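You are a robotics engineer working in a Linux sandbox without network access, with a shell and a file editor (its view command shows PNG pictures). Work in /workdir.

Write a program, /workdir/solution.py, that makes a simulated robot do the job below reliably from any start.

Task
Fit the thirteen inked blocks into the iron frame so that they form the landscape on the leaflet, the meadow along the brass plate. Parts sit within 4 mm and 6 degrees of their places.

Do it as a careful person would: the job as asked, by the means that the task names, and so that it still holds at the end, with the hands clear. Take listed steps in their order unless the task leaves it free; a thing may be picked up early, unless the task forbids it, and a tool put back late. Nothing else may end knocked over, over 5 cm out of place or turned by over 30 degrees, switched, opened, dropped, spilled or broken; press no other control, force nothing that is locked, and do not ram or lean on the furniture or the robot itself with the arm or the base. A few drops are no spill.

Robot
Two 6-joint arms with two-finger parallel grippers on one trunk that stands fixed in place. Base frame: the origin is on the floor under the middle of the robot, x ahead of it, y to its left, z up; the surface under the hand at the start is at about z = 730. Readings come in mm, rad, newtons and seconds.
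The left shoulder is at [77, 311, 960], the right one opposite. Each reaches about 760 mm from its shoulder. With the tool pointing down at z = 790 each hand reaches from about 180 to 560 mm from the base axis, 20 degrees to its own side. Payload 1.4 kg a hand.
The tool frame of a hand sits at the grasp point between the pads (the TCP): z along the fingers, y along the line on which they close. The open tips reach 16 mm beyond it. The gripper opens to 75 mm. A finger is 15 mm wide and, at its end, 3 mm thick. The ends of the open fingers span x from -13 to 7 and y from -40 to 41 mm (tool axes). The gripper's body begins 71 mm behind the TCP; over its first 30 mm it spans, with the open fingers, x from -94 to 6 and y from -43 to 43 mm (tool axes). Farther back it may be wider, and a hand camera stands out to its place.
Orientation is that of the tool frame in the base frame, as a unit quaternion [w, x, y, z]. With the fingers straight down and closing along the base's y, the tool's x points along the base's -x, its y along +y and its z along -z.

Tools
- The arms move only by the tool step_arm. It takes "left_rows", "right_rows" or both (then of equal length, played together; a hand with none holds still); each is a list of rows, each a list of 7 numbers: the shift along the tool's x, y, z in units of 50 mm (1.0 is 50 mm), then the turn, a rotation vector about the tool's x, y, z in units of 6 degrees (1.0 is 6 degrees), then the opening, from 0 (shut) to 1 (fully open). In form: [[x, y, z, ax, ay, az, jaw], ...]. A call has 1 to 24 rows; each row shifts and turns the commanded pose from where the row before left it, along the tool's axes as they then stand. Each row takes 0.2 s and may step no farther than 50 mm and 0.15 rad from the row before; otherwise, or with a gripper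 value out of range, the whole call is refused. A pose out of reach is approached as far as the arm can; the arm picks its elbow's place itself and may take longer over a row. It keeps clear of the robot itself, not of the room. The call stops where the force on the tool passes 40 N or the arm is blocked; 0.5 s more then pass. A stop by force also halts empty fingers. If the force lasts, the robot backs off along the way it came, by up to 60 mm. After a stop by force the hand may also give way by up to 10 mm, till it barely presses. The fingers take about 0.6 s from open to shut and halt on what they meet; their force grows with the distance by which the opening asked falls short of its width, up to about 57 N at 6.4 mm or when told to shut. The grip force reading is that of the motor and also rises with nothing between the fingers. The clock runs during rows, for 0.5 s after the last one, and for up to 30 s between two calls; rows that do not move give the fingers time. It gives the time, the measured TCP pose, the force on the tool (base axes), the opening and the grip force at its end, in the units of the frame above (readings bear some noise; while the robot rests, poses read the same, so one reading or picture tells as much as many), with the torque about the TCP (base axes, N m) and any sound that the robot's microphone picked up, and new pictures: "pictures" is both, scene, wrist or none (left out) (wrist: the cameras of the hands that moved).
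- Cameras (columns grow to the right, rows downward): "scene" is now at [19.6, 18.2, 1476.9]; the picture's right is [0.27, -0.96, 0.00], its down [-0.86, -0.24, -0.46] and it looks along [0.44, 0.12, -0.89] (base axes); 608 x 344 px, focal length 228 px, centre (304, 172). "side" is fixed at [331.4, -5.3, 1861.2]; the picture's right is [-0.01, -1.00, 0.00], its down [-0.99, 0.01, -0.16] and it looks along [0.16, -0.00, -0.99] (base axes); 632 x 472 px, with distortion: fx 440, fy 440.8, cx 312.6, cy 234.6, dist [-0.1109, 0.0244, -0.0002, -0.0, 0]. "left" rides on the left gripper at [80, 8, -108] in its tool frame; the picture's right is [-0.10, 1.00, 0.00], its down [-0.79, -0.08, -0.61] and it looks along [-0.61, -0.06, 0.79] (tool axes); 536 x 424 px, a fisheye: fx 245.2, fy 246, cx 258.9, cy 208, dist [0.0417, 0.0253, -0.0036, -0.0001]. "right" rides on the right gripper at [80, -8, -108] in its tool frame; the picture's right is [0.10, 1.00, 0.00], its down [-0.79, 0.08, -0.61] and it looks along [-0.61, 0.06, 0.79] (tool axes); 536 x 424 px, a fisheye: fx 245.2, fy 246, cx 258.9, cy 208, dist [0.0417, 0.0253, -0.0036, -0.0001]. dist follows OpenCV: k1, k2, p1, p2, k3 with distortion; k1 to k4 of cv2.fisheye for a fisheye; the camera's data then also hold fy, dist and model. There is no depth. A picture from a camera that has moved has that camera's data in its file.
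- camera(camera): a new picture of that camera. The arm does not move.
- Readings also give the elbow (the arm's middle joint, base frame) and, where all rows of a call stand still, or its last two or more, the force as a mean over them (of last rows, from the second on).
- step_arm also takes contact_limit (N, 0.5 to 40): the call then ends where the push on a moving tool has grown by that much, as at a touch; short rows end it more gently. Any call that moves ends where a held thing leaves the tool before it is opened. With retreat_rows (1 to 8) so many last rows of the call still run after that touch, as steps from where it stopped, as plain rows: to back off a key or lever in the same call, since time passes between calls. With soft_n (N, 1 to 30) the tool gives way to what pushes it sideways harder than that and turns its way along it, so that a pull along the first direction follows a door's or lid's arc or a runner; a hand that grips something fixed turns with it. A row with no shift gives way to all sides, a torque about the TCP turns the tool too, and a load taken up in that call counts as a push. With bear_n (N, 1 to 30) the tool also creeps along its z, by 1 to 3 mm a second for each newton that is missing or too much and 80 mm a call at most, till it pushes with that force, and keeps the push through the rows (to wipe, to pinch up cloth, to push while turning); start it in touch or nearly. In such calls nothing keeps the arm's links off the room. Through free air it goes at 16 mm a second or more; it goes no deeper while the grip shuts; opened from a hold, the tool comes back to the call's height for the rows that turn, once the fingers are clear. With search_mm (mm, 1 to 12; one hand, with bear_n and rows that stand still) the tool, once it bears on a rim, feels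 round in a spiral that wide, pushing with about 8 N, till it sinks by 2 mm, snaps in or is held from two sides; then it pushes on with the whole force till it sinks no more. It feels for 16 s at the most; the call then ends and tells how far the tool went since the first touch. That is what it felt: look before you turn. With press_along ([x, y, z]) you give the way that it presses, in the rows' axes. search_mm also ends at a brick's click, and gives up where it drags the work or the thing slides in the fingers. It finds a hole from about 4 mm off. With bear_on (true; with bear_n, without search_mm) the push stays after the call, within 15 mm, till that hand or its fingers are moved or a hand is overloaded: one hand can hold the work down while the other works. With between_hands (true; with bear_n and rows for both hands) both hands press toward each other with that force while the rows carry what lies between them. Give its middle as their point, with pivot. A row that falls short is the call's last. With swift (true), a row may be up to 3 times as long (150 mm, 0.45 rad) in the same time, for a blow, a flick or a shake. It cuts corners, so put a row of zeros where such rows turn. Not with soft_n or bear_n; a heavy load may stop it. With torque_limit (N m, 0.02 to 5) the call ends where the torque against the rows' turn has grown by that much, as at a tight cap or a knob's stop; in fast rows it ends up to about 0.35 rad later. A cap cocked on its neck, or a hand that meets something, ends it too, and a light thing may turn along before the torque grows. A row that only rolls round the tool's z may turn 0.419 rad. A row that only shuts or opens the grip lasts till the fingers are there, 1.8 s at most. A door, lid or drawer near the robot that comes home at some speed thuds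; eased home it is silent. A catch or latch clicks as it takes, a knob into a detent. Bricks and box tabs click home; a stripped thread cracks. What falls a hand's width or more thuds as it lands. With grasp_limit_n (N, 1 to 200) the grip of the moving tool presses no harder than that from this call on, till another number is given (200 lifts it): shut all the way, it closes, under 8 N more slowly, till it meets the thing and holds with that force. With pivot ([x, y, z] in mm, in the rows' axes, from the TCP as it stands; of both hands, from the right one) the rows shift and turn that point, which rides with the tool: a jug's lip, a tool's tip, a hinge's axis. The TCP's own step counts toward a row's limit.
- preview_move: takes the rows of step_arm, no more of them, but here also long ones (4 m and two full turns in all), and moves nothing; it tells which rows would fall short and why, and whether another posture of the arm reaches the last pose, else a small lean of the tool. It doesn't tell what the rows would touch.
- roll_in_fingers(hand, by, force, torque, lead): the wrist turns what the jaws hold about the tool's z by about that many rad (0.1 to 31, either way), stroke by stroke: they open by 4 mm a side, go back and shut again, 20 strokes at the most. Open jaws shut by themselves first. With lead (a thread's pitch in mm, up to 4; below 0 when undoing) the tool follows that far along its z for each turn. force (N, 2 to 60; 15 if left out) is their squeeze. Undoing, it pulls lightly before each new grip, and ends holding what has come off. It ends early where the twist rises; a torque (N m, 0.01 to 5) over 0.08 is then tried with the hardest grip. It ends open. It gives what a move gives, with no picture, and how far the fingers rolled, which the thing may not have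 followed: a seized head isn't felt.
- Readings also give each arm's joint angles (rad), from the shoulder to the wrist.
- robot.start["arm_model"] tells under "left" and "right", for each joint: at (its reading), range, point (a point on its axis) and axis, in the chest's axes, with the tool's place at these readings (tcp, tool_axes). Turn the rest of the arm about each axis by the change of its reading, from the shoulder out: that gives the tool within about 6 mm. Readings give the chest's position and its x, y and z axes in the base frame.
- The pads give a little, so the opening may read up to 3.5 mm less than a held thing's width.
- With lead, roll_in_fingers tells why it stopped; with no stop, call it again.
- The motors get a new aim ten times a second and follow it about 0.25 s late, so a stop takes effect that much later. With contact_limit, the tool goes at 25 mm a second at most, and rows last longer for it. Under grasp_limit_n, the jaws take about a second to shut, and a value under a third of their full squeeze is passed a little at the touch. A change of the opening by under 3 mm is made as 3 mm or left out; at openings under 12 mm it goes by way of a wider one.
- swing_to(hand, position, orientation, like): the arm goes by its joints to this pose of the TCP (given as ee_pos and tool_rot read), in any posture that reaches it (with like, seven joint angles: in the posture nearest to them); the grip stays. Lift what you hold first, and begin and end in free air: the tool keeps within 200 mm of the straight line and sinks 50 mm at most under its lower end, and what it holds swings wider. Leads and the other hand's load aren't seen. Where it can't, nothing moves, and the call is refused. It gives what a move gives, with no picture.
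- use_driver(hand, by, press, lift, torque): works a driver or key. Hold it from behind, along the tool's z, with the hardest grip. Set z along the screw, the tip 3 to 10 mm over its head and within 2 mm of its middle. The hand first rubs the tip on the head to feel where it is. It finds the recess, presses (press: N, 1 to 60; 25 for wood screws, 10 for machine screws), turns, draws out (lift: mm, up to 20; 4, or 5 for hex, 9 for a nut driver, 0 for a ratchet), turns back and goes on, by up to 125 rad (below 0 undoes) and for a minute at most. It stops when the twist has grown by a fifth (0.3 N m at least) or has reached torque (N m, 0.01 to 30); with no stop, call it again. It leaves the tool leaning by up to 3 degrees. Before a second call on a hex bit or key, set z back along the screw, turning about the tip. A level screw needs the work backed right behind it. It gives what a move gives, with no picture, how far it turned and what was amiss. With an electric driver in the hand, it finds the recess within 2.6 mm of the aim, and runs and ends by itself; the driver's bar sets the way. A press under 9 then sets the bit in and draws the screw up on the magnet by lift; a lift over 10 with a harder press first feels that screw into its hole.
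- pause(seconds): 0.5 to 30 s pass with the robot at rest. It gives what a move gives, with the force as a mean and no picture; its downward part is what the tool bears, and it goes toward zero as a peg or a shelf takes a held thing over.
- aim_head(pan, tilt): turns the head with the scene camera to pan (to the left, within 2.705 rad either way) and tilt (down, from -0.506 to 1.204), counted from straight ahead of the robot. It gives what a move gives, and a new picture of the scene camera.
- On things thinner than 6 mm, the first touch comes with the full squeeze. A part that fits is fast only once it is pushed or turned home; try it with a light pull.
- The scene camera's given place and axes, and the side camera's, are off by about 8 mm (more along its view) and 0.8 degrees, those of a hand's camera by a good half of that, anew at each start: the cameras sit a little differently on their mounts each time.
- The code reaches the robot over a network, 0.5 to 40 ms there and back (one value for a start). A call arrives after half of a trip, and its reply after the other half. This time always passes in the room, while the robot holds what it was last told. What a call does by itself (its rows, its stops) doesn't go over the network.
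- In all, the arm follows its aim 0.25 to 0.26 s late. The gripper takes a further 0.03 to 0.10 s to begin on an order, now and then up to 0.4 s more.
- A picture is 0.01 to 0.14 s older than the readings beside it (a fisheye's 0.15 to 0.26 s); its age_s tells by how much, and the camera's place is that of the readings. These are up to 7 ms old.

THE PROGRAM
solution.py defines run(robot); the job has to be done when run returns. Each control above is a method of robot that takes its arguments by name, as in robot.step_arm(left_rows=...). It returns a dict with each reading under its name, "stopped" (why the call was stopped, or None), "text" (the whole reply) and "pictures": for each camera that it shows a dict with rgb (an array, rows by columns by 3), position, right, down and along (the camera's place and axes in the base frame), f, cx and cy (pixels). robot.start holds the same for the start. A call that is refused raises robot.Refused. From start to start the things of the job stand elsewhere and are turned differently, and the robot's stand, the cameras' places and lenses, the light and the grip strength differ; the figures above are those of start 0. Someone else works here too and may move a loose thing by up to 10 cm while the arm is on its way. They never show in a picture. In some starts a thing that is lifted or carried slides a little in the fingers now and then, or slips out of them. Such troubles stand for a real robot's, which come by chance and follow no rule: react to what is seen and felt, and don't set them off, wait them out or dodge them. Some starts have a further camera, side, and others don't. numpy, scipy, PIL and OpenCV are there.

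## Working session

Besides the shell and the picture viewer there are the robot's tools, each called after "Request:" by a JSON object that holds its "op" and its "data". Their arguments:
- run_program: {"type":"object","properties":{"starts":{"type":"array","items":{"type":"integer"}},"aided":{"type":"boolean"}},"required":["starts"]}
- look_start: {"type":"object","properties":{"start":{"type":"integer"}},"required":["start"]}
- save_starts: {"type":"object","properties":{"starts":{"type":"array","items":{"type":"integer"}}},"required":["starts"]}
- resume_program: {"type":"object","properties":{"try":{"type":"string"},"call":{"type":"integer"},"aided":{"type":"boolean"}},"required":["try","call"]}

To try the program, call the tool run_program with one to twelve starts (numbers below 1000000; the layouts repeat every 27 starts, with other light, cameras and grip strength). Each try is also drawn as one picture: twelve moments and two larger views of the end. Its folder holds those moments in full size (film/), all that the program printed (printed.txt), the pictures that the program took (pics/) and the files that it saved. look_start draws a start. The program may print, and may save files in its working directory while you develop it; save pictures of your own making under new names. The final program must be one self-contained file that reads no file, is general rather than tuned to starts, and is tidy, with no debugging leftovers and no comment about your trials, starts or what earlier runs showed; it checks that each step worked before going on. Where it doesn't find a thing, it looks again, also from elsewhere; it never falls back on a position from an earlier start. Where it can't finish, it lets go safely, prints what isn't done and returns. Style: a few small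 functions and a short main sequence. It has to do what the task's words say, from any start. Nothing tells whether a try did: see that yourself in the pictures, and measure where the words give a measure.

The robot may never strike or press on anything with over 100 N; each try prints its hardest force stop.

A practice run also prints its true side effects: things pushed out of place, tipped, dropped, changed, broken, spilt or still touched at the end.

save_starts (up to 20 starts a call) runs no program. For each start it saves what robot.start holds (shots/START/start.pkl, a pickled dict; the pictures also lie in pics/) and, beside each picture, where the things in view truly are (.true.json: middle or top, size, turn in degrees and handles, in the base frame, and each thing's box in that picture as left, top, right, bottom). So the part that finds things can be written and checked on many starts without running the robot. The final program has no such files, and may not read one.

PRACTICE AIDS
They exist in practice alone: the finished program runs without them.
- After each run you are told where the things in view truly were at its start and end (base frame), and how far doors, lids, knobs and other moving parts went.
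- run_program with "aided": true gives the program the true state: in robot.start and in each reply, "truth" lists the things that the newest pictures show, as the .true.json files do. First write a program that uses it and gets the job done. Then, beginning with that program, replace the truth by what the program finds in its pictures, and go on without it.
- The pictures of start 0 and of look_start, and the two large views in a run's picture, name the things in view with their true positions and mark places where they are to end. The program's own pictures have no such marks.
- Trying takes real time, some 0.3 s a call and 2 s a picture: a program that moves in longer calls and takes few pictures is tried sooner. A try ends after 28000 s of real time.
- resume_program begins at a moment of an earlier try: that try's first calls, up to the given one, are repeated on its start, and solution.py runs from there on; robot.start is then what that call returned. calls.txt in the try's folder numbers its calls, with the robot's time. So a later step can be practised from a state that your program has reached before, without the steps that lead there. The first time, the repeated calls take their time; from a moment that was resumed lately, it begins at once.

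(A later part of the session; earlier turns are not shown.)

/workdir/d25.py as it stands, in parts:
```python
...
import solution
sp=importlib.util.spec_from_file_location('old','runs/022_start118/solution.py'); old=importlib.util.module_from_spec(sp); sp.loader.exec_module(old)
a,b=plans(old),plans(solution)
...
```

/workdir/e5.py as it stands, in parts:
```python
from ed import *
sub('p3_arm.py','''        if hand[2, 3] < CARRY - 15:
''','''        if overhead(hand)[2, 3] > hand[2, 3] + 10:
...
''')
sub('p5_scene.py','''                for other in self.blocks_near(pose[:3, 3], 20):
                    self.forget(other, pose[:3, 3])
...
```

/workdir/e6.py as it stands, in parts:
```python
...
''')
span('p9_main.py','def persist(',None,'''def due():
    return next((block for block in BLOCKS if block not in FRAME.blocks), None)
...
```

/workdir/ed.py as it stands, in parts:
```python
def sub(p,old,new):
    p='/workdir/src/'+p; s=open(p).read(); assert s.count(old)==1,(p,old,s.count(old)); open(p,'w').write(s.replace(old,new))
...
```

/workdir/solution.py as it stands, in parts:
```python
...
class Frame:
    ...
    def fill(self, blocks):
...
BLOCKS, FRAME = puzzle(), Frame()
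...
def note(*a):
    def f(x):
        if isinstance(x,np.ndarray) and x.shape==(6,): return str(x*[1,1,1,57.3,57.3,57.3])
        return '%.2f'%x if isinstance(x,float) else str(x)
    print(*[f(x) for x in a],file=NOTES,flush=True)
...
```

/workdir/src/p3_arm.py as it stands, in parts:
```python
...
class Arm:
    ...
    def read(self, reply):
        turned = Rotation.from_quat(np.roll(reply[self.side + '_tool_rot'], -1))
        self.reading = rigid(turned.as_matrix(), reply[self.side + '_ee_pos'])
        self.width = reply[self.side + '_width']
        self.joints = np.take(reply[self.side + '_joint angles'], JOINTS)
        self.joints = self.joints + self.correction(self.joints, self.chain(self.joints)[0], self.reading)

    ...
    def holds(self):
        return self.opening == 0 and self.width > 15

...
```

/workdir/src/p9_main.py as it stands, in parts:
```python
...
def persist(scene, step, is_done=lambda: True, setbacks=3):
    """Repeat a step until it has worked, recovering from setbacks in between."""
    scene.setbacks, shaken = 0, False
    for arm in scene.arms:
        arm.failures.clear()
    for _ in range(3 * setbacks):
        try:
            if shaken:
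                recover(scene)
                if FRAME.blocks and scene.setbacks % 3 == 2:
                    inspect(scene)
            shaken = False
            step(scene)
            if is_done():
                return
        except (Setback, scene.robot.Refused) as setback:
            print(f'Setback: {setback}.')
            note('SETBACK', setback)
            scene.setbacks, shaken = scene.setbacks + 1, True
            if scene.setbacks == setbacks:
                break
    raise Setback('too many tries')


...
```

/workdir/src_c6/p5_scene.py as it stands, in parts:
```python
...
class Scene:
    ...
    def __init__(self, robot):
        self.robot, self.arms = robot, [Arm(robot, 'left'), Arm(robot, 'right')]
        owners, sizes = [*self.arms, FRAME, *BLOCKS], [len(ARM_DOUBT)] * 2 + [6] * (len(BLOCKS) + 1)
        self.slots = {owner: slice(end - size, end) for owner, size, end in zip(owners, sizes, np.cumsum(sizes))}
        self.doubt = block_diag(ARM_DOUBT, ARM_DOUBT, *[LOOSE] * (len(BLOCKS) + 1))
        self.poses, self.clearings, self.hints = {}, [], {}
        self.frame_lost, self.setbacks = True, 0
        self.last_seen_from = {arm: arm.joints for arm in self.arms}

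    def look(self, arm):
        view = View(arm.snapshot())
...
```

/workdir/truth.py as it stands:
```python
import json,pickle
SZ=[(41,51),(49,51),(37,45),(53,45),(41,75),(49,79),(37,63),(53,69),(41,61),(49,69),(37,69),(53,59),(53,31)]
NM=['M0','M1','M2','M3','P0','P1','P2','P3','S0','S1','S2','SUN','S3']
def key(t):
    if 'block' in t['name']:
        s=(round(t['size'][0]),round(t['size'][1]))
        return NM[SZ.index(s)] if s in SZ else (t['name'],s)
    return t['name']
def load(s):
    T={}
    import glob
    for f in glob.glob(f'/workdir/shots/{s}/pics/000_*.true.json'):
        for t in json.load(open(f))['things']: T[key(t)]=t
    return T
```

```bash
cd /workdir && python3 - <<'E'
from ed import *
sub('p3_arm.py',"return self.opening == 0 and self.width > 15","return self.load is not None and self.width > 15")
sub('p9_main.py',"except (Setback, scene.robot.Refused) as setback:","except (Setback, scene.robot.Refused, np.linalg.LinAlgError) as setback:")
sub('p5_scene.py','''        self.last_seen_from = {arm: arm.joints for arm in self.arms}
''','''        self.last_seen_from = {arm: arm.joints for arm in self.arms}
        FRAME.fill([])
''')
E
cat > final.sh <<'E'
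#!/bin/bash
cd /workdir && cat src/p[0-9]_*.py | grep -v '^\s*note(' | python3 -c "
import sys,re
s=sys.stdin.read()
s=re.sub(r'\n+(# -{20,} )',r'\n\n\n\1',s); s=re.sub(r'\n{4,}','\n\n\n',s)
open('solution.py','w').write(s.rstrip()+'\n')"
E
chmod +x final.sh; ./final.sh; python3 - <<'E'
import ast,re,collections
s=open('/workdir/solution.py').read(); t=ast.parse(s)
print(len(s.split('\n')),'lines'); 
for i,l in enumerate(s.split('\n')):
    if len(l)>120: print(i+1,len(l),l.strip()[:150])
words=collections.Counter(re.findall(r'[A-Za-z_]\w*',s))
for n in ast.walk(t):
    if isinstance(n,(ast.FunctionDef,ast.ClassDef)):
        if words[n.name]<2: print('unused',n.name)
    if isinstance(n,ast.FunctionDef):
        st={x.id for x in ast.walk(n) if isinstance(x,ast.Name) and isinstance(x.ctx,ast.Store)}|{a.arg for a in n.args.args}; ld={x.id for x in ast.walk(n) if isinstance(x,ast.Name) and isinstance(x.ctx,ast.Load)}
        if st-ld-{'_','self'}: print(n.name,'unused',st-ld-{'_','self'})
        if n.end_lineno-n.lineno>26: print('long',n.name,n.end_lineno-n.lineno)
    if isinstance(n,ast.Name) and isinstance(n.ctx,ast.Store) and n.id.isupper() and words[n.id]<2: print('unused',n.id)
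    if isinstance(n,ast.Attribute) and isinstance(n.ctx,ast.Store) and words[n.attr]<2: print('unused attr',n.attr)
print([w for w in ('open','pickle','truth','note','time') if w in words])
E
```

```text
1464 lines
174 121 self.solids = [prism(np.array([self.outline[i - 1], self.outline[i], self.inner[i], self.inner[i - 1]]), 0, WALL)
525 125 FINGER = np.array([[6, 0, 18], [6, 3, 18], [-5, 0, 16], [-14, 0, 2], [-45, 0, -50], [7, 0, -50], [7, 26, -50], [7, 23, -36]])
648 124 merit = cv2.GaussianBlur(table, (19, 1), blur)[np.arange(len(edges)), columns].sum(-1) - .003 * (draws ** 2).sum(-1)
687 125 colours = view.sample(image, .6 * corners + .4 * corners.mean(2, keepdims=True)).mean(2)[:, range(6), [2, 2, 2, 2, 3, 2]]
700 125 turns = to_pose(random.normal(size=(count, 6)) * [0, 0, 0, .15, .15, 0]) @ turn('z', random.uniform(0, 2 * np.pi, count))
772 123 wedge = cv2.fillConvexPoly(np.ones((25, 25), np.float32), np.int32([[11, 7], [13, 7], [16, 15], [16, 24], [0, 24]]), 0)
895 122 return [block for block in BLOCKS if block in self.poses and norm(self.poses[block][:2, 3] - spot[:2]) < distance]
1161 125 onward = np.minimum(onward.min((1, 2)).reshape(len(spots), -1), 200 + norm(spots[:, :2] - [295, 0], axis=1)[:, None] / 5)
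1198 128 onward = np.minimum(onward.reshape(ends.shape[:2]), 200 + np.abs(norm(ends[..., :2, 3] - arm.points[0, :2], axis=-1) - 350))
long insert 37
long advance 27
unused run
['open']
```

```bash
cd /workdir && ls && wc -l src/*.py solution.py && awk 'length>120 {print FILENAME": "FNR": "length}' solution.py && sed -n 1,330p solution.py
```

```text
__pycache__
a3.py
a4.py
b1.py
b2.py
b3.py
b4.py
b5.py
b6.py
b7.py
build.sh
c1.py
c2.py
c3.py
c4.py
cam.py
d1.py
d10.py
d11.py
d11b.py
d12.py
d13.pkl
d13.py
d14.py
d14.txt
d15.py
d16.py
d17.py
d18.py
d19.py
d2.py
d20.py
d21.py
d22.py
d23.py
d24.py
d25.py
d3.py
d4.py
d5.pkl
d5.py
d6.py
d7.py
d8.py
d9.py
dev.py
e1.py
e2.py
e3.py
e4.py
e5.py
e6.py
e7.py
e8.py
ed.py
exp1.py
exp2.py
exp3.py
exp_head.py
final.sh
kin.py
mont.py
notes.txt
old_solution.py
pics
runs
shots
solution.py
src
src_c4
src_c5
src_c6
start0
t1.py
t2.py
t3.py
t4.py
t5.py
t6.py
trk.py
truth.py
v
v1.py
v2.py
v3.py
v4.py
vis.py
    14 src/p0_head.py
    64 src/p1_geometry.py
   123 src/p2_shapes.py
   232 src/p3_arm.py
   351 src/p4_vision.py
   126 src/p5_scene.py
   136 src/p6_survey.py
   156 src/p7_plan.py
   205 src/p8_handle.py
    69 src/p9_main.py
    28 src/x_collect.py
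    69 src/x_dev.py
    29 src/x_drag.py
    38 src/x_fault.py
    20 src/x_prev.py
    35 src/x_touch.py
  1463 solution.py
  3158 total
solution.py: 174: 121
solution.py: 525: 125
solution.py: 648: 124
solution.py: 687: 125
solution.py: 700: 125
solution.py: 772: 123
solution.py: 895: 122
solution.py: 1161: 125
solution.py: 1198: 128
"""Fits the thirteen linocut blocks into the iron frame.

Units are mm and rad; a pose is a 4 x 4 matrix. The hand cameras measure the
blocks and the frame, and with them how far each arm lies off its readings.
Each block is then slid against its neighbours and let down into its place.
"""
from contextlib import suppress

import cv2
import numpy as np
from numpy.linalg import inv, norm
from scipy.linalg import block_diag
from scipy.spatial.transform import Rotation


# ---------------------------------------------------------------- geometry

UP = np.array([0., 0., 1.])


def rigid(rotation=np.eye(3), position=(0, 0, 0)):
    shape = np.broadcast_shapes(np.shape(rotation)[:-2], np.shape(position)[:-1])
    pose = np.zeros(shape + (4, 4))
    pose[..., :3, :3], pose[..., :3, 3], pose[..., 3, 3] = rotation, position, 1
    return pose


def skew(v):
    return np.cross(np.eye(3), np.asarray(v, float)[..., None, :])


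def to_pose(step):
    """The pose of a shift and a rotation vector, six numbers in all."""
    step = np.asarray(step, float)
    k, angle = skew(step[..., 3:]), norm(step[..., 3:], axis=-1)[..., None, None] + 1e-12
    return rigid(np.eye(3) + np.sin(angle) / angle * k + (1 - np.cos(angle)) / angle ** 2 * k @ k,
                 step[..., :3])


def to_step(pose):
    r = pose[..., :3, :3]
    axis = (r - r.swapaxes(-1, -2))[..., [2, 0, 1], [1, 2, 0]] / 2
    sine = norm(axis, axis=-1) + 1e-12
    angle = np.arctan2(sine, (np.trace(r, axis1=-2, axis2=-1) - 1) / 2)
    return np.concatenate([pose[..., :3, 3], axis * (angle / sine)[..., None]], -1)


def shift(x=0., y=0., z=0.):
    return rigid(position=np.stack(np.broadcast_arrays(x, y, z), -1))


def turn(axis, angle):
    return to_pose(np.multiply.outer(angle, np.eye(6)[3 + 'xyz'.index(axis)]))


def yaw_of(pose):
    return np.arctan2(pose[1, 0] - pose[0, 1], pose[0, 0] + pose[1, 1])


def adjoint(pose):
    r = pose[:3, :3]
    return np.block([[r, skew(pose[:3, 3]) @ r], [np.zeros((3, 3)), r]])


def apply(pose, points):
    return np.asarray(points, float) @ pose[..., :3, :3].swapaxes(-1, -2) + (
        pose[:3, 3] if pose.ndim == 2 else pose[..., None, :3, 3])


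def spread(shifts, degrees):
    """The covariance of a pose from its deviations along and about x, y and z."""
    return np.diag(np.r_[np.ones(3) * shifts, np.ones(3) * np.radians(degrees)] ** 2)


def pointing_down(yaw, tilt):
    """The hand with its fingers leaning by tilt toward the direction yaw."""
    return turn('z', yaw) @ turn('y', np.pi - np.asarray(tilt))


# ---------------------------------------------------------------- the puzzle

# Frame axes: x along the brass plate, y away from it, origin in the middle of the underside.
COLUMNS = np.array([0, 42, 92, 130, 184]) - 92.
HORIZONS = np.array([[0] * 5, [40, 52, 36, 46, 30], [88, 116, 80, 100, 66], [150] * 5]) - 75.
SUN_TOP = np.array([126, 118]) - 75.
HEIGHT, FLOOR, WALL, GAP = 22., 5., 16., .6
BRASS = (-30, 30, -86.5, -78)
TABLE, TOPS = 730., 757.
# Hue range and least saturation of each ink, for different kinds of light.
INKS = [('meadow', 72, 120, .25), ('meadow', 65, 108, .35), ('mountain', 255, 310, .2), ('mountain', 245, 325, .1),
        ('sky', 190, 228, .25), ('sky', 180, 235, .15), ('sun', 36, 62, .5), ('sun', 46, 64, .3)]
WOOD, WATER = (22, 50, .33), (175, 235, .15)
# The corners of a block's four sides, its inked face and its back, anticlockwise from outside.
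FACES = np.array([[i, i + 4, (i + 1) % 4 + 4, (i + 1) % 4] for i in range(4)] + [[0, 1, 2, 3], [7, 6, 5, 4]])


def on_table(x, y):
    return (170 < x) & (x < 745) & (np.abs(y) < 560)


def rectangle(left, right, bottom, top):
    return np.array([[left, bottom], [right, bottom], [right, top], [left, top]], float)


def at_height(outline, z):
    return np.c_[outline, np.full(len(outline), z)]


def outward(outline):
    along = np.roll(outline, -1, 0) - outline
    return np.c_[along[:, 1], -along[:, 0]] / norm(along, axis=1)[:, None]


def prism(outline, low, high):
    """A convex solid as rows of outward normal and distance."""
    normals = outward(outline)
    return np.vstack([np.c_[at_height(normals, 0), (normals * outline).sum(1)], [0, 0, 1, high], [0, 0, -1, -low]])


def clearance(things, points):
    """How far these points lie outside the things, given with their poses."""
    gaps = [(apply(inv(pose), points) @ solid[:, :3].T - solid[:, 3]).max(-1)
            for thing, pose in things.items() for solid in thing.solids]
    return np.min([np.full(points.shape[:-1], np.inf), *gaps], 0)


def edge_points(starts, ends, weight, gap):
    """Points along edges, as rows of place, direction and weight."""
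    rows = []
    for a, b in zip(starts, ends):
        length = norm(b - a)
        rows += [[*(a + (b - a) * t / length), *((b - a) / length), weight]
                 for t in np.linspace(2.5, length - 2.5, max(2, int(length / gap)))]
    return np.array(rows)


def rim(outline, z, weight, gap):
    corners = at_height(outline, z)
    return edge_points(corners, np.roll(corners, -1, 0), weight, gap)


class Block:
    """One block. Its axes are the frame's, with the origin in the middle of its inked face."""

    def __init__(self, ink, column, row, below, above):
        corners = np.c_[COLUMNS[[column, column + 1, column + 1, column]], [*below, *above[::-1]]]
        corners += GAP / 2 * np.array([[1, 1], [-1, 1], [-1, -1], [1, -1]])
        self.name, self.ink, self.column, self.row = f'{ink} block {column + 1}', ink, column, row
        self.outline, self.width = corners - corners.mean(0), np.ptp(corners[:, 0])
        self.waist = (self.outline[:2, 1].max() + self.outline[2:, 1].min()) / 2
        self.snug = shift(GAP * (4 - column), -GAP * (row + 1)) @ shift(*corners.mean(0), FLOOR + HEIGHT)
        self.solids = [prism(self.outline, -HEIGHT, 0)]
        self.corners = np.vstack([at_height(self.outline, 0), at_height(self.outline, -HEIGHT)])
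        self.edges = np.vstack([rim(self.outline, 0, 1, 3), rim(self.outline, -HEIGHT, .4, 4),
                                edge_points(at_height(self.outline, -HEIGHT), at_height(self.outline, -2), .4, 4)])

    def resting(self, down):
        """Its pose with this direction of its own pointing down, over the origin and touching that level."""
        pose = rigid(Rotation.align_vectors([-UP], [down])[0].as_matrix())
        corners = apply(pose, self.corners)
        return shift(*-corners[:, :2].mean(0), -corners[:, 2].min()) @ pose


class Frame:
    """The frame together with the blocks that are in it."""
    name = 'frame'
    outline, inner = rectangle(-106.3, 106.3, -89.3, 89.3), rectangle(-92.3, 92.3, -75.3, 75.3)

    def __init__(self):
        self.fill([])

    def fill(self, blocks):
        self.blocks = blocks
        self.solids = [prism(np.array([self.outline[i - 1], self.outline[i], self.inner[i], self.inner[i - 1]]), 0, WALL)
                       for i in range(4)]
        edges = [rim(self.outline, WALL, 1, 5), rim(self.inner, WALL, .7, 5), rim(self.outline, 0, .4, 6),
                 rim(self.inner, FLOOR, .4, 6), rim(rectangle(*BRASS), WALL + 1, .7, 4)]
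        for block in blocks:
            corners = apply(block.snug, at_height(block.outline, 0))
            plain = np.array([True, block.column == 3, True, block.column == 0])
            self.solids.append(prism(corners[:, :2], FLOOR, FLOOR + HEIGHT))
            edges.append(edge_points(corners[plain], np.roll(corners, -1, 0)[plain], 1, 5))
        self.edges = np.vstack(edges)


def puzzle():
    """The blocks in the leaflet's order, row by row, each row from its right end."""
    blocks = []
    for row, ink in enumerate(['meadow', 'mountain', 'sky']):
        for column in 3, 2, 1, 0:
            below, above = HORIZONS[row:row + 2, column:column + 2]
            if (row, column) == (2, 3):
                blocks += [Block('sun', 3, 2, below, SUN_TOP), Block(ink, 3, 3, SUN_TOP, above)]
            else:
                blocks.append(Block(ink, column, row, below, above))
    return blocks


BLOCKS, FRAME = puzzle(), Frame()
POND = BLOCKS[1]


# ---------------------------------------------------------------- arms

JOINTS = [0, 1, 3, 4, 5, 6]
OPEN, CARRY = 75., 805.
# The front and top of the robot's body; balls round the hand's camera, its line of sight, fingers and housing.
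BODY = np.array([167., 848.])
BULGES = np.array([[83, 0, -115, 19], [63, 0, -78, 1], [50, 0, -55, 1], [-11, 36, -10, 19], [-11, -36, -10, 19],
                   [-76, 24, -59, 35], [-76, -24, -59, 35], [-3, 48, -68, 13], [-3, -48, -68, 13]], float)
MISS_SCALE = np.array([1, 1, 1, 60, 60, 60.])
# What friction usually holds each joint back by, going down and going up.
LAG = np.outer([-1, 1], [.005, .015, .008, .006, .006, .007])
# How an arm may lie off its readings: the joints' zeros, their give under
# weight, the shoulder's place, the hand's seat, and a rest that varies with posture.
WANDER = spread(1.5, .25)
ARM_DOUBT = block_diag(np.eye(6) * .05 ** 2, np.eye(6) * .03 ** 2, spread(8, .6), spread(7, .8), WANDER)


class Setback(Exception):
    """A step has not worked out."""


def camera_pose(picture):
    axes = np.transpose([picture['right'], picture['down'], picture['along']])
    return rigid(Rotation.from_matrix(axes).as_matrix(), picture['position'])


def overhead(hands):
    """The poses above these, and clear of the body, from which the fingertips travel."""
    tips = (hands @ shift(z=16))[..., :3, 3]
    return shift(np.maximum(225 - tips[..., 0], 0), 0, CARRY - tips[..., 2]) @ hands


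class Arm:
    """One arm, moved through its joint angles."""

    def __init__(self, robot, side):
        start, model = robot.start, robot.start['arm_model'][side]
        chest = rigid(np.transpose(start['chest axes']), start['chest position'])
        self.robot, self.side, self.sign = robot, side, 1 if side == 'left' else -1
        self.zero, self.limits = np.take(model['at'], JOINTS), np.take(model['range'], JOINTS, 0)
        self.points = apply(chest, np.take(model['point'], JOINTS, 0))
        self.axes = np.take(model['axis'], JOINTS, 0) @ chest[:3, :3].T
        self.axes /= norm(self.axes, axis=1)[:, None]
        self.tool = chest @ rigid(np.transpose(model['tool_axes']), model['tcp'])
        self.screws = rigid(skew(self.axes), np.cross(self.points, self.axes)) * [[1], [1], [1], [0]]
        self.errors, self.lag = np.zeros(len(ARM_DOUBT)), LAG.copy()
        self.read(start)
        self.aim, self.opening, self.load, self.parked = self.joints, OPEN, None, False
        self.mount = inv(self.reading) @ camera_pose(start['pictures'][side])
        self.tips, self.tips_known, self.open_views, self.failures = np.eye(4), False, [], []

    def read(self, reply):
        turned = Rotation.from_quat(np.roll(reply[self.side + '_tool_rot'], -1))
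        self.reading = rigid(turned.as_matrix(), reply[self.side + '_ee_pos'])
        self.width = reply[self.side + '_width']
        self.joints = np.take(reply[self.side + '_joint angles'], JOINTS)
        self.joints = self.joints + self.correction(self.joints, self.chain(self.joints)[0], self.reading)

    def chain(self, joints):
        """The pose that the robot reads at these joint angles, and its Jacobian."""
        pose, axes, points = np.eye(4), [], []
        for i, screw in enumerate(self.screws):
            angle = (joints[..., i] - self.zero[i])[..., None, None]
            pose = pose @ (np.eye(4) + np.sin(angle) * screw + (1 - np.cos(angle)) * (screw @ screw))
            axes.append(pose[..., :3, :3] @ self.axes[i])
            points.append(pose[..., :3, :3] @ self.points[i] + pose[..., :3, 3])
        pose, axes, points = pose @ self.tool, np.stack(axes, -2), np.stack(points, -2)
        speeds = np.cross(axes, pose[..., None, :3, 3] - points)
        return pose, np.concatenate([speeds, axes], -1).swapaxes(-1, -2)

    def wrist(self, joints, errors):
        pose, jacobian = self.chain(joints)
        lever = pose[..., None, :3, :3] @ [-35., 0, -110]
        load = (jacobian[..., 2, :] + np.cross(jacobian[..., 3:, :].swapaxes(-1, -2), lever)[..., 2]) / 400
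        pose = self.chain(joints + errors[..., :6] + errors[..., 6:12] * load)[0]
        shoulder = shift(*self.points[0])
        return (shoulder @ to_pose(errors[..., 12:18]) @ inv(shoulder) @ pose
                @ to_pose(errors[..., 18:24] + errors[..., 24:]))

    def hand(self, joints=None):
        """Where the hand truly is, as far as the pictures have shown."""
        return self.wrist(self.joints if joints is None else joints, self.errors) @ self.tips

    def eye(self):
        """The pose of the hand's camera, and how it depends on the arm's errors."""
        pose = self.wrist(self.joints, self.errors) @ self.mount
        others = self.wrist(self.joints, self.errors + 1e-4 * np.eye(len(self.errors))) @ self.mount
        return pose, to_step(inv(pose) @ others).T / 1e-4

    def correction(self, joints, pose, goal, loose=True):
        """The damped change of the loose joints that takes pose toward goal."""
        miss = to_step(rigid(goal[..., :3, :3] @ pose[..., :3, :3].swapaxes(-1, -2), (goal - pose)[..., :3, 3]))
        jacobian = self.chain(joints)[1] * MISS_SCALE[:, None] * loose
        back = jacobian.swapaxes(-1, -2)
        step = np.linalg.solve(back @ jacobian + 25 * np.eye(6), back @ (miss * MISS_SCALE)[..., None])[..., 0]
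        return step / np.maximum(1, np.abs(step).max(-1, keepdims=True) / .6)

    def solve(self, goals, margin=.03):
        """Joint angles that put the hand at the goals, and how far they miss."""
        low, high = self.limits[:, 0] + margin + [0, 0, .22, 0, 0, 0], self.limits[:, 1] - margin
        joints = np.array([0, 1, 1, 1, 1.57, 0]) - np.multiply.outer(
            self.heading(goals[..., :3, 3]), [self.sign, 0, 0, 0, 0, 0])
        for step in range(13):
            loose = step < 10 or ((low < joints) & (joints < high))[..., None, :]
            joints = np.clip(joints + self.correction(joints, self.hand(joints), goals, loose), low, high)
        return joints, norm(to_step(inv(goals) @ self.hand(joints)) * MISS_SCALE, axis=-1)

    def heading(self, places):
        away = places - self.points[0]
        return np.arctan2(away[..., 1], away[..., 0])

    def play(self, aims, **options):
        """Command these joint angles, one to a row."""
        gap = to_step(inv(self.chain(self.aim)[0]) @ self.chain(aims[0])[0])
        lead = np.linspace(self.aim, aims[0], 2 + int(max(norm(gap[:3]) / 30, norm(gap[3:]) / .1)))
        aims = np.vstack([lead[1:-1], aims])
        poses = self.chain(np.vstack([self.aim, aims]))[0]
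        rows = np.c_[to_step(inv(poses[:-1]) @ poses[1:]) / np.repeat([50, np.radians(6)], 3),
                     np.full(len(aims), self.opening / OPEN)]
        self.aim, self.parked = aims[-1], False
        for first in range(0, len(rows), 24):
            reply = self.robot.step_arm(**{self.side + '_rows': rows[first:first + 24].tolist()}, **options)
            self.read(reply)
            if reply['stopped'] or 'short by' in reply['text']:
                self.failures += [] if reply['stopped'] else [self.hand(self.aim)]
                self.aim = self.joints
                raise Setback(f"the {self.side} arm stopped: {reply['stopped'] or 'out of reach'}")
```

```bash
cd /workdir && sed -n 330,720p solution.py
```

```text
    def glide(self, goal, pace=30., free=True):
        """Move straight in the joints, each commanded ahead by what its friction holds back."""
        start, way = self.joints, (goal > self.joints).astype(int)
        moving = np.abs(goal - start) > .0015
        ends = self.chain(np.array([start, goal]))[0]
        probe = self.chain(np.linspace(start, goal, 9))[0]
        length = np.abs(to_step(inv(probe[:-1]) @ probe[1:]) * [1, 1, 1, 370, 370, 370])
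        count = int(8 * max(norm(length[:, :3], axis=1).max(), norm(length[:, 3:], axis=1).max()) / pace) + 2
        parts = np.cumsum(np.minimum(np.minimum(np.arange(1, count + 1), np.arange(count, 0, -1)), 2))[:, None]
        path = start + (goal - start) * parts / parts[-1]
        poses = self.chain(path)[0]
        dip = np.maximum(ends[:, 2, 3].min() - poses[:, 2, 3], 0)
        path += self.correction(path, poses, shift(z=dip) @ poses)
        aims = np.where(moving, path + self.lag[way, range(6)], self.aim + path - goal)
        self.play(np.clip(aims, self.limits[:, 0] + .01, self.limits[:, 1] - .01))
        surprise = self.aim - self.joints - self.lag[way, range(6)]
        if free and np.abs(surprise * moving).max() < .04:
            self.lag[way, range(6)] += .35 * moving * surprise
            self.lag = np.clip(self.lag, LAG - .013, LAG + .013)

    def move(self, goal, within=10., pace=30., free=True):
        """Take the hand to a pose, correcting by the readings until it is within so many mm."""
        joints, miss = self.solve(goal)
        if miss > 4.5:
            raise Setback(f'the {self.side} arm does not reach far enough')
        for _ in range(6):
            self.glide(joints, pace, free)
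            if np.all(np.abs((goal - self.hand())[:3, 3]) < within):
                break

    def press(self, goal):
        """Go slowly toward a pose that something may keep the hand from."""
        self.move(goal, np.inf, 6, free=False)

    def rise(self):
        hand = self.hand()
        if overhead(hand)[2, 3] > hand[2, 3] + 10:
            self.glide(self.solve(overhead(hand))[0], 15, free=False)

    def trace(self, goals):
        """Follow these poses closely, one to a row."""
        path = self.solve(goals)[0]
        self.play(path + self.lag[(np.gradient(path, axis=0) > 0).astype(int), range(6)])

    def room(self, joints):
        """How far the arm stays from the robot's body and from its own shoulder."""
        balls = apply(self.chain(joints)[0], BULGES[:, :3])
        body = norm(np.maximum(balls[..., ::2] - BODY, 0), axis=-1)
        shoulder = norm(balls[..., :2] - self.points[0, :2], axis=-1) - 70
        return np.minimum((np.minimum(body, shoulder) - BULGES[:, 3]).min(-1), (1.26 - joints[..., 0]) * 300)

    def strain(self, hands):
        """The cost of getting to these poses from above.

        It is high near the body, stretched out or where a move has failed, and infinite out of reach.
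        """
        heading = self.heading(hands[..., :3, 3])
        joints, miss = self.solve(shift(4 * np.cos(heading), 4 * np.sin(heading)) @ hands, .12)
        room = self.room(joints)
        reached = (miss < .3) & (room > 4)
        reached[reached] = self.solve(overhead(hands[reached]), .12)[1] < .3
        costs = 4 * np.maximum(24 - room, 0) + np.interp(joints[..., 2], [.25, .65, 1.05], [116, 16, 0])
        for pose in self.failures:
            turned = norm((hands - pose)[..., :3, :3], axis=(-2, -1))
            costs += 100 * (np.hypot(100 * turned, norm((hands - pose)[..., :2, 3], axis=-1)) < 30)
        return np.where(reached, costs, np.inf)

    def set_opening(self, opening):
        self.opening = float(np.clip(opening, 0, OPEN))
        self.load = None if opening else self.load
        self.play(np.array([self.aim] * 4))

    def let_go(self, opening, back=0.):
        """Stop pushing, open the fingers, draw them back so far, and rise."""
        self.play(np.array([self.joints] * 2))
        self.set_opening(opening)
        if back:
            self.press(shift(z=5) @ self.hand() @ shift(z=-back))
            self.move(shift(z=50) @ self.hand())
        self.rise()

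    def holds(self):
        return self.load is not None and self.width > 15

    def resume(self):
        """Rise and reset the robot's commanded pose, which is in doubt after a stop."""
        with suppress(Setback):
            self.rise()
        self.aim = self.joints
        self.read(self.robot.swing_to(
            hand=self.side, position=self.reading[:3, 3].tolist(),
            orientation=np.roll(Rotation.from_matrix(self.reading[:3, :3]).as_quat(), 1).tolist()))

    def park(self):
        if not self.parked:
            self.rise()
            self.move(shift(270, 420 * self.sign, 840 if self.holds() else 950) @ pointing_down(.3 * self.sign, 0), 50)
            self.resume()
            self.parked = True

    def snapshot(self):
        return self.robot.camera(camera=self.side)['pictures'][self.side]


# ---------------------------------------------------------------- pictures

NUDGES = to_pose(np.vstack([np.zeros(6), np.eye(6) * 1e-4]))


class View:
    """One picture; free marks the pixels that show the room rather than the hand."""

    def __init__(self, picture):
        self.lens = picture
        self.rgb = cv2.GaussianBlur(picture['rgb'].astype(np.float32), (0, 0), .6)
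        self.centre = np.array([picture['cx'], picture['cy']])
        self.focus = np.array([picture['f'], picture.get('fy', picture['f'])])
        self.free = np.zeros(self.rgb.shape[:2], np.uint8)
        self.free[3:-3, 3:-3] = 1

    def radius(self, angle):
        k = self.lens.get('dist', np.zeros(4))
        if self.lens.get('model') == 'fisheye':
            return angle * np.polyval([*k[3::-1], 1], np.minimum(angle, 1.6) ** 2)
        slope = np.tan(np.minimum(angle, 1.2))
        return slope * np.polyval([k[1], k[0], 1], slope ** 2)

    def project(self, points):
        off = norm(points[..., :2], axis=-1, keepdims=True) + 1e-9
        return self.centre + self.focus * points[..., :2] / off * self.radius(np.arctan2(off, points[..., 2:]))

    def rays(self, pixels):
        flat, angles = (pixels - self.centre) / self.focus, np.linspace(0, 1.2, 300)
        off = norm(flat, axis=-1, keepdims=True) + 1e-9
        angle = np.interp(off, self.radius(angles), angles)
        return np.concatenate([flat / off * np.sin(angle), np.cos(angle)], -1)

    def on_level(self, eye, pixels, z):
        rays = self.rays(pixels) @ eye[:3, :3].T
        return eye[:3, 3] + rays * (z - eye[2, 3]) / np.minimum(rays[..., 2:], -1e-3)

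    def pixels(self, poses, points):
        """Where points of a thing show, and how that changes with its pose."""
        shown = self.project(apply(poses[..., None, :, :] @ NUDGES, points))
        return shown[..., 0, :, :], np.moveaxis(shown[..., 1:, :, :] - shown[..., :1, :, :], -3, -1) / 1e-4

    def sample(self, image, pixels, mode=cv2.INTER_LINEAR):
        flat = pixels.reshape(len(pixels), -1, 2).astype(np.float32)
        return cv2.remap(image, flat, None, mode).reshape(pixels.shape[:-1] + image.shape[2:])

    def is_free(self, pixels):
        return self.sample(self.free, pixels, cv2.INTER_NEAREST) > 0

    def mask_hand(self, hand, width, margin):
        """Rule out the fingers and the gripper's body; hand is its pose in the camera's axes."""
        taken = np.ones_like(self.free)
        cv2.circle(taken, self.centre.astype(int), int(1.14 * self.focus[0]), 0, -1)
        taken[int(self.project(apply(hand, [[0, 0, -48]]))[0, 1]):] = 1
        for side in 1, -1:
            corners = self.project(apply(hand, (FINGER + [0, width / 2, 0]) * [1, side, 1]))
            cv2.fillConvexPoly(taken, cv2.convexHull(corners.round().astype(np.int32)), 1)
        self.free[cv2.dilate(taken, np.ones((2 * margin + 1,) * 2, np.uint8)) > 0] = 0

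    def blueness(self, hull):
        red, green, blue = self.rgb[cv2.fillConvexPoly(np.zeros_like(self.free), hull, 1) > 0].T
        return np.mean((blue > 1.25 * red) & (blue > green))

    def tinted(self, low, high, pale):
        hue, saturation, value = cv2.split(cv2.cvtColor(self.rgb / 255, cv2.COLOR_RGB2HSV))
        return ((hue > low) & (hue < high) & (saturation > pale) & (value > .14)) * self.free

    def inked(self, block):
        return np.max([self.tinted(*tint) for ink, *tint in INKS if ink == block.ink], 0)

    def ink_share(self, block, pose):
        """How much of the face of a block in this pose has its ink or is out of sight."""
        pixels = self.project(apply(pose, rim(block.outline * .8, 0, 1, 3)[:, :3]))
        return np.mean(self.sample(self.inked(block), pixels, cv2.INTER_NEAREST) | ~self.is_free(pixels))

    def patches(self, least):
        """The inked patches of at least so many pixels: ink, outline, and whether it is whole."""
        inside = cv2.erode(self.free, np.ones((3, 3), np.uint8))
        for ink, *tint in INKS:
            mask = self.tinted(*tint)
            if ink == POND.ink:
                mask |= cv2.morphologyEx(mask, cv2.MORPH_CLOSE, np.ones((25, 25), np.uint8)) & self.tinted(*WATER)
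            for step in cv2.MORPH_CLOSE, cv2.MORPH_OPEN:
                mask = cv2.morphologyEx(mask, step, np.ones((3, 3), np.uint8))
            for outline in cv2.findContours(mask, cv2.RETR_EXTERNAL, cv2.CHAIN_APPROX_NONE)[0]:
                hull = cv2.convexHull(outline)
                if cv2.contourArea(hull) >= least and len(hull) >= 4:
                    yield ink, hull, inside[outline[:, 0, 1], outline[:, 0, 0]].mean() > .9


FINGER = np.array([[6, 0, 18], [6, 3, 18], [-5, 0, 16], [-14, 0, 2], [-45, 0, -50], [7, 0, -50], [7, 26, -50], [7, 23, -36]])


def hidden(points, eye, solid):
    """Which of the points the convex solid hides from the eye."""
    room, speed = solid[:, 3] - .3 - solid[:, :3] @ eye, (points - eye) @ solid[:, :3].T
    part = room / np.where(np.abs(speed) < 1e-9, 1e-9, speed)
    return np.where(speed < 0, part, 0).max(1) < np.minimum(np.where(speed >= 0, part, 1).min(1), 1)


def ink_faces_camera(thing, pose):
    return thing is not FRAME and pose[:3, 2] @ pose[:3, 3] < -.3 * norm(pose[:3, 3])


def visible_edges(view, thing, pose, others):
    """The edge points in sight; of a block that is turned away, its silhouette counts most."""
    edges = thing.edges.copy()
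    if thing is not FRAME and not ink_faces_camera(thing, pose):
        normals, ends = thing.solids[0][:, :3].T, thing.solids[0][:, 3]
        inner = ((edges[:, :3] @ normals < ends - .5) | (inv(pose)[:3, 3] @ normals > ends)).all(1)
        edges[:, 6] = np.where(inner, .3, 1)
    points = apply(pose, edges[:, :3])
    shown = view.is_free(view.project(points))
    for other, place in {**others, thing: pose}.items():
        if norm(place[:3, 3] - pose[:3, 3]) < 220:
            back = inv(place)
            for solid in other.solids:
                shown &= ~hidden(apply(back, points), back[:3, 3], solid)
    return edges[shown]


def contrast(view, pixels, normals, steps):
    """How sharply the colour changes across an edge, at these steps to its side."""
    along = np.multiply.outer([-1.5, 0, 1.5], normals[:, ::-1] * [1, -1]).transpose(1, 0, 2)
    spots = pixels[:, None, None] + steps[:, None, None] * normals[:, None, None] + along[:, None]
    before, after = (view.sample(view.rgb, spots + side * normals[:, None, None]).mean(2) for side in (-.6, .6))
    return norm(after - before, axis=-1) / np.sqrt((after + before).mean(-1) / 2 + 20)


def edge_lines(view, pose, edges):
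    pixels, slopes = view.pixels(pose, edges[:, :3])
    along = np.einsum('nij,nj->ni', slopes[..., :3], edges[:, 3:6])
    normals = along[:, ::-1] * [-1, 1] / norm(along, axis=1)[:, None]
    return pixels, normals, np.einsum('ni,nij->nj', normals, slopes)


def edge_offsets(view, pixels, normals, reach, inked):
    """How far aside the picture shows each edge point, and how clearly (0 to 1).

    An inked edge has ink on its inner side, unlike the far edge of a dark seam.
    """
    steps = np.arange(-reach - .5, reach + .6, .5)
    change = contrast(view, pixels, normals, steps)
    before, here, after = change[:, :-2], change[:, 1:-1], change[:, 2:]
    merit = ((here >= before) & (here > after)) * np.sqrt(here) * np.exp(-(steps[1:-1] / reach) ** 2)
    inner = view.sample(view.rgb, pixels[:, None] + (steps[1:-1, None] - 1) * normals[:, None]).max(-1) + 1
    merit *= np.minimum(inner / inner[:, :2].max(1, keepdims=True), 1) ** (2 * inked[:, None])
    best = np.arange(len(merit)), merit.argmax(1)
    fine = (before - after)[best] / np.minimum((before - 2 * here + after)[best], -1e-6) / 4
    clear = (merit[best] > 0) * np.clip((here[best] - .2) / .8, 0, 1)
    return steps[1:-1][best[1]] + np.clip(fine, -.5, .5), clear


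class Sighting:
    """A thing's pose in a camera's axes, fitted to its edges in one picture."""

    def __init__(self, view, thing, start, expected, doubt, others):
        self.thing, self.pose, self.match, self.shown, self.score = thing, start, 0., 0., -9.
        belief = inv(doubt)
        for reach in 4, 3, 2, 2:
            edges = visible_edges(view, thing, self.pose, others)
            main = edges[:, 6] == 1
            if main.sum() < 10:
                self.match, self.score = 0., -9.
                return
            pixels, normals, slopes = edge_lines(view, self.pose, edges)
            offsets, clear = edge_offsets(view, pixels, normals, reach, main & ink_faces_camera(thing, self.pose))
            back, step = to_step(inv(self.pose) @ expected), np.zeros(6)
            for scale in reach * np.array([.6, .4, .3, .25]):
                weights = edges[:, 6] * clear / (1 + ((offsets - slopes @ step) / scale) ** 2)
                self.information = 2 * slopes.T @ (slopes * weights[:, None])
                step = np.linalg.solve(self.information + belief, 2 * slopes.T @ (weights * offsets) + belief @ back)
            self.pose = self.pose @ to_pose(step)
            agree = clear * np.exp(-((offsets - slopes @ step) / .8) ** 2)
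            self.match, self.shown = agree[main].mean(), main.sum() / (thing.edges[:, 6] == 1).sum()
            self.score = np.average(agree, weights=edges[:, 6]) - .01 * (back - step) @ belief @ (back - step)


def recognise(view, eye, doubt, ink, hull, choices, others):
    """Sightings of the blocks that an inked patch may be, the likeliest first."""
    corners = cv2.approxPolyN(hull.astype(np.float32), 4).reshape(4, 2)
    flat = view.on_level(eye, corners, TOPS)[:, :2] @ [1, 1j]
    if np.imag(np.conj(flat[1] - flat[0]) * (flat[2] - flat[1])) < 0:
        corners, flat = corners[::-1], flat[::-1]
    guesses, pond = [], ink == 'meadow' and view.blueness(hull) > .04
    for block in (block for block in choices if block.ink == ink and (block is POND) == pond):
        order = (np.arange(4)[:, None] + np.arange(4)) % 4
        yaws = np.angle((flat[order] - flat.mean()) @ (block.outline @ [1, -1j]))
        expected = inv(eye) @ shift(flat.mean().real, flat.mean().imag, TOPS) @ turn('z', yaws)
        poses, belief = expected, inv(doubt)
        for _ in range(5):
            pixels, slopes = view.pixels(poses, at_height(block.outline, 0))
            miss, slopes = (corners[order] - pixels).reshape(4, 8, 1), slopes.reshape(4, 8, 6)
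            back, across = to_step(inv(poses) @ expected)[..., None], slopes.swapaxes(1, 2)
            poses = poses @ to_pose(np.linalg.solve(across @ slopes + belief, across @ miss + belief @ back)[..., 0])
        costs = (miss ** 2).sum((1, 2)) + (back * (belief @ back)).sum((1, 2))
        guesses += [(costs[i], block, poses[i], expected[i]) for i in range(4)]
    guesses.sort(key=lambda guess: guess[0])
    sightings = [Sighting(view, block, pose, expected, doubt, others)
                 for cost, block, pose, expected in guesses[:4] if cost < min(guesses[0][0] + 40, 150)]
    return sorted((s for s in sightings if s.match > 0), key=lambda s: -s.score)


def likely_poses(view, edges, pose, doubt):
    """Poses near the given one that lay these edges on strong contrasts, by a random search from coarse to fine."""
    pixels, normals, slopes = edge_lines(view, pose, edges)
    table = np.minimum(contrast(view, pixels, normals, np.arange(-40., 41)), 2) * edges[:, 6:] / edges[:, 6].sum()
    root, random = np.linalg.cholesky(doubt), np.random.default_rng(0)
    slopes, best = slopes @ root, np.zeros((40, 6))
    for blur, count in (3, 60), (3, 30), (2, 30), (2, 30), (1.2, 30), (1.2, 30), (.8, 30):
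        stride = np.linalg.cholesky(inv(np.eye(6) / 2 + bool(best.any()) * slopes.T @ slopes / len(slopes) / blur ** 2))
        draws = best[:, None] + random.normal(size=(40, count, 6)) @ stride.T * np.linspace(0, 1, count)[:, None] ** .5
        columns = np.clip(draws @ slopes.T + 40.5, 0, 80).astype(int)
        merit = cv2.GaussianBlur(table, (19, 1), blur)[np.arange(len(edges)), columns].sum(-1) - .003 * (draws ** 2).sum(-1)
        best = draws[range(40), merit.argmax(1)]
    chosen = []
    for draw in best[np.argsort(-merit.max(1))]:
        if all(np.abs(slopes @ (draw - other)).mean() > 1 for other in chosen):
            chosen.append(draw)
    return pose @ to_pose(np.array(chosen[:4]) @ root.T)


def track(view, thing, expected, doubt, others):
    """The best sighting of a thing near where it is expected."""
    best = Sighting(view, thing, expected, expected, doubt, others)
    for centre in expected, None:
        centre = best.pose if centre is None else centre
        edges = visible_edges(view, thing, centre, others)
        if len(edges) >= 10 and best.match < .9:
            best = max([best] + [Sighting(view, thing, start, expected, doubt, others)
                                 for start in likely_poses(view, edges, centre, doubt)], key=lambda s: s.score)
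    return best


def clues(view, block, blur):
    """An image of the edges' directions (as doubled angles), of wood and of the block's ink."""
    slopes = cv2.Sobel(view.rgb, -1, 1, 0) + 1j * cv2.Sobel(view.rgb, -1, 0, 1)
    edges = -(slopes ** 2).sum(-1) / (view.rgb.mean(-1) + 20) * view.free
    edges /= np.abs(edges) + 30
    image = np.dstack([edges.real * blur, edges.imag * blur, view.tinted(*WOOD), view.inked(block)])
    return cv2.GaussianBlur(image.astype(np.float32), (0, 0), blur)


def likeness(view, image, block, poses):
    """How well the edges and colours of a block in each of these poses agree with the clues."""
    corners = view.project(apply(poses, block.corners)).astype(np.float32)[:, FACES]
    sides = np.roll(corners, -1, 2) - corners
    along = sides @ np.complex64([1, 1j])
    areas = np.maximum(np.imag(np.conj(along) * np.roll(along, 1, 2)).sum(2), 0)
    lengths = np.abs(along) * (areas[..., None] > 400)
    found = sum(view.sample(image, corners + part * sides) for part in (.2, .5, .8)) / 3
    edges = np.real((found[..., 0] - 1j * found[..., 1]) * along ** 2) / (np.abs(along) ** 2 + 1)
    colours = view.sample(image, .6 * corners + .4 * corners.mean(2, keepdims=True)).mean(2)[:, range(6), [2, 2, 2, 2, 3, 2]]
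    return (edges * lengths).sum((1, 2)) / (lengths.sum((1, 2)) + 1) + (colours * areas).sum(1) / (areas.sum(1) + 1)


def strew(view, eye, block, random, count=30000):
    """Random poses of a block resting on one of its faces where a picture shows edges and its colours."""
    image, pixels = clues(view, block, 3), np.dstack(np.indices(view.free.shape)[::-1]).reshape(-1, 2)
    odds = cv2.blur(norm(image[..., :2], axis=-1), (25, 25)) * image[..., 2:].max(-1) ** 4 + 1e-6
    odds = odds.ravel() * (view.rays(pixels) @ eye[2, :3] < -.6)
    rests = np.array([block.resting(down) for down in block.solids[0][:, :3]])[random.integers(6, size=count)]
    heights = apply(rests, [block.corners.mean(0)])[..., 2]
    levels = random.choice([TABLE, TABLE + 8, TABLE + 13, TOPS + 8], (count, 1)) + heights
    spots = view.on_level(eye, random.choice(pixels, count, p=odds / odds.sum()), levels)
    turns = to_pose(random.normal(size=(count, 6)) * [0, 0, 0, .15, .15, 0]) @ turn('z', random.uniform(0, 2 * np.pi, count))
    poses = inv(eye) @ shift(*spots.T) @ turns @ shift(z=-heights[:, 0]) @ rests
    return poses[np.argsort(-likeness(view, image, block, poses))[:150]]


def flatness(block, poses):
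    """The cosine of the angle by which a block in these poses is off lying on one of its faces."""
    return -(poses[..., 2, :3] @ block.solids[0][:, :3].T).min(-1)


def credit(view, eye, image, sighting):
    """How much speaks for a sighting: its edges, its colours, and that it lies flat. A true one has about 1.8."""
    block, pose = sighting.thing, sighting.pose
    return sighting.score + likeness(view, image, block, pose[None])[0] / 2 + .15 * (flatness(block, eye @ pose) > .985)


def hunt(view, eye, block, others):
    """The best sighting of a block that may lie anyhow and among others, and its credit."""
    def possible(poses):
        corners, ways = apply(poses, block.corners), poses[..., :3, 3] / norm(poses[..., :3, 3], axis=-1)[..., None]
        core, (x, y, z) = .6 * corners + .4 * corners.mean(-2, keepdims=True), apply(eye, corners).T
```

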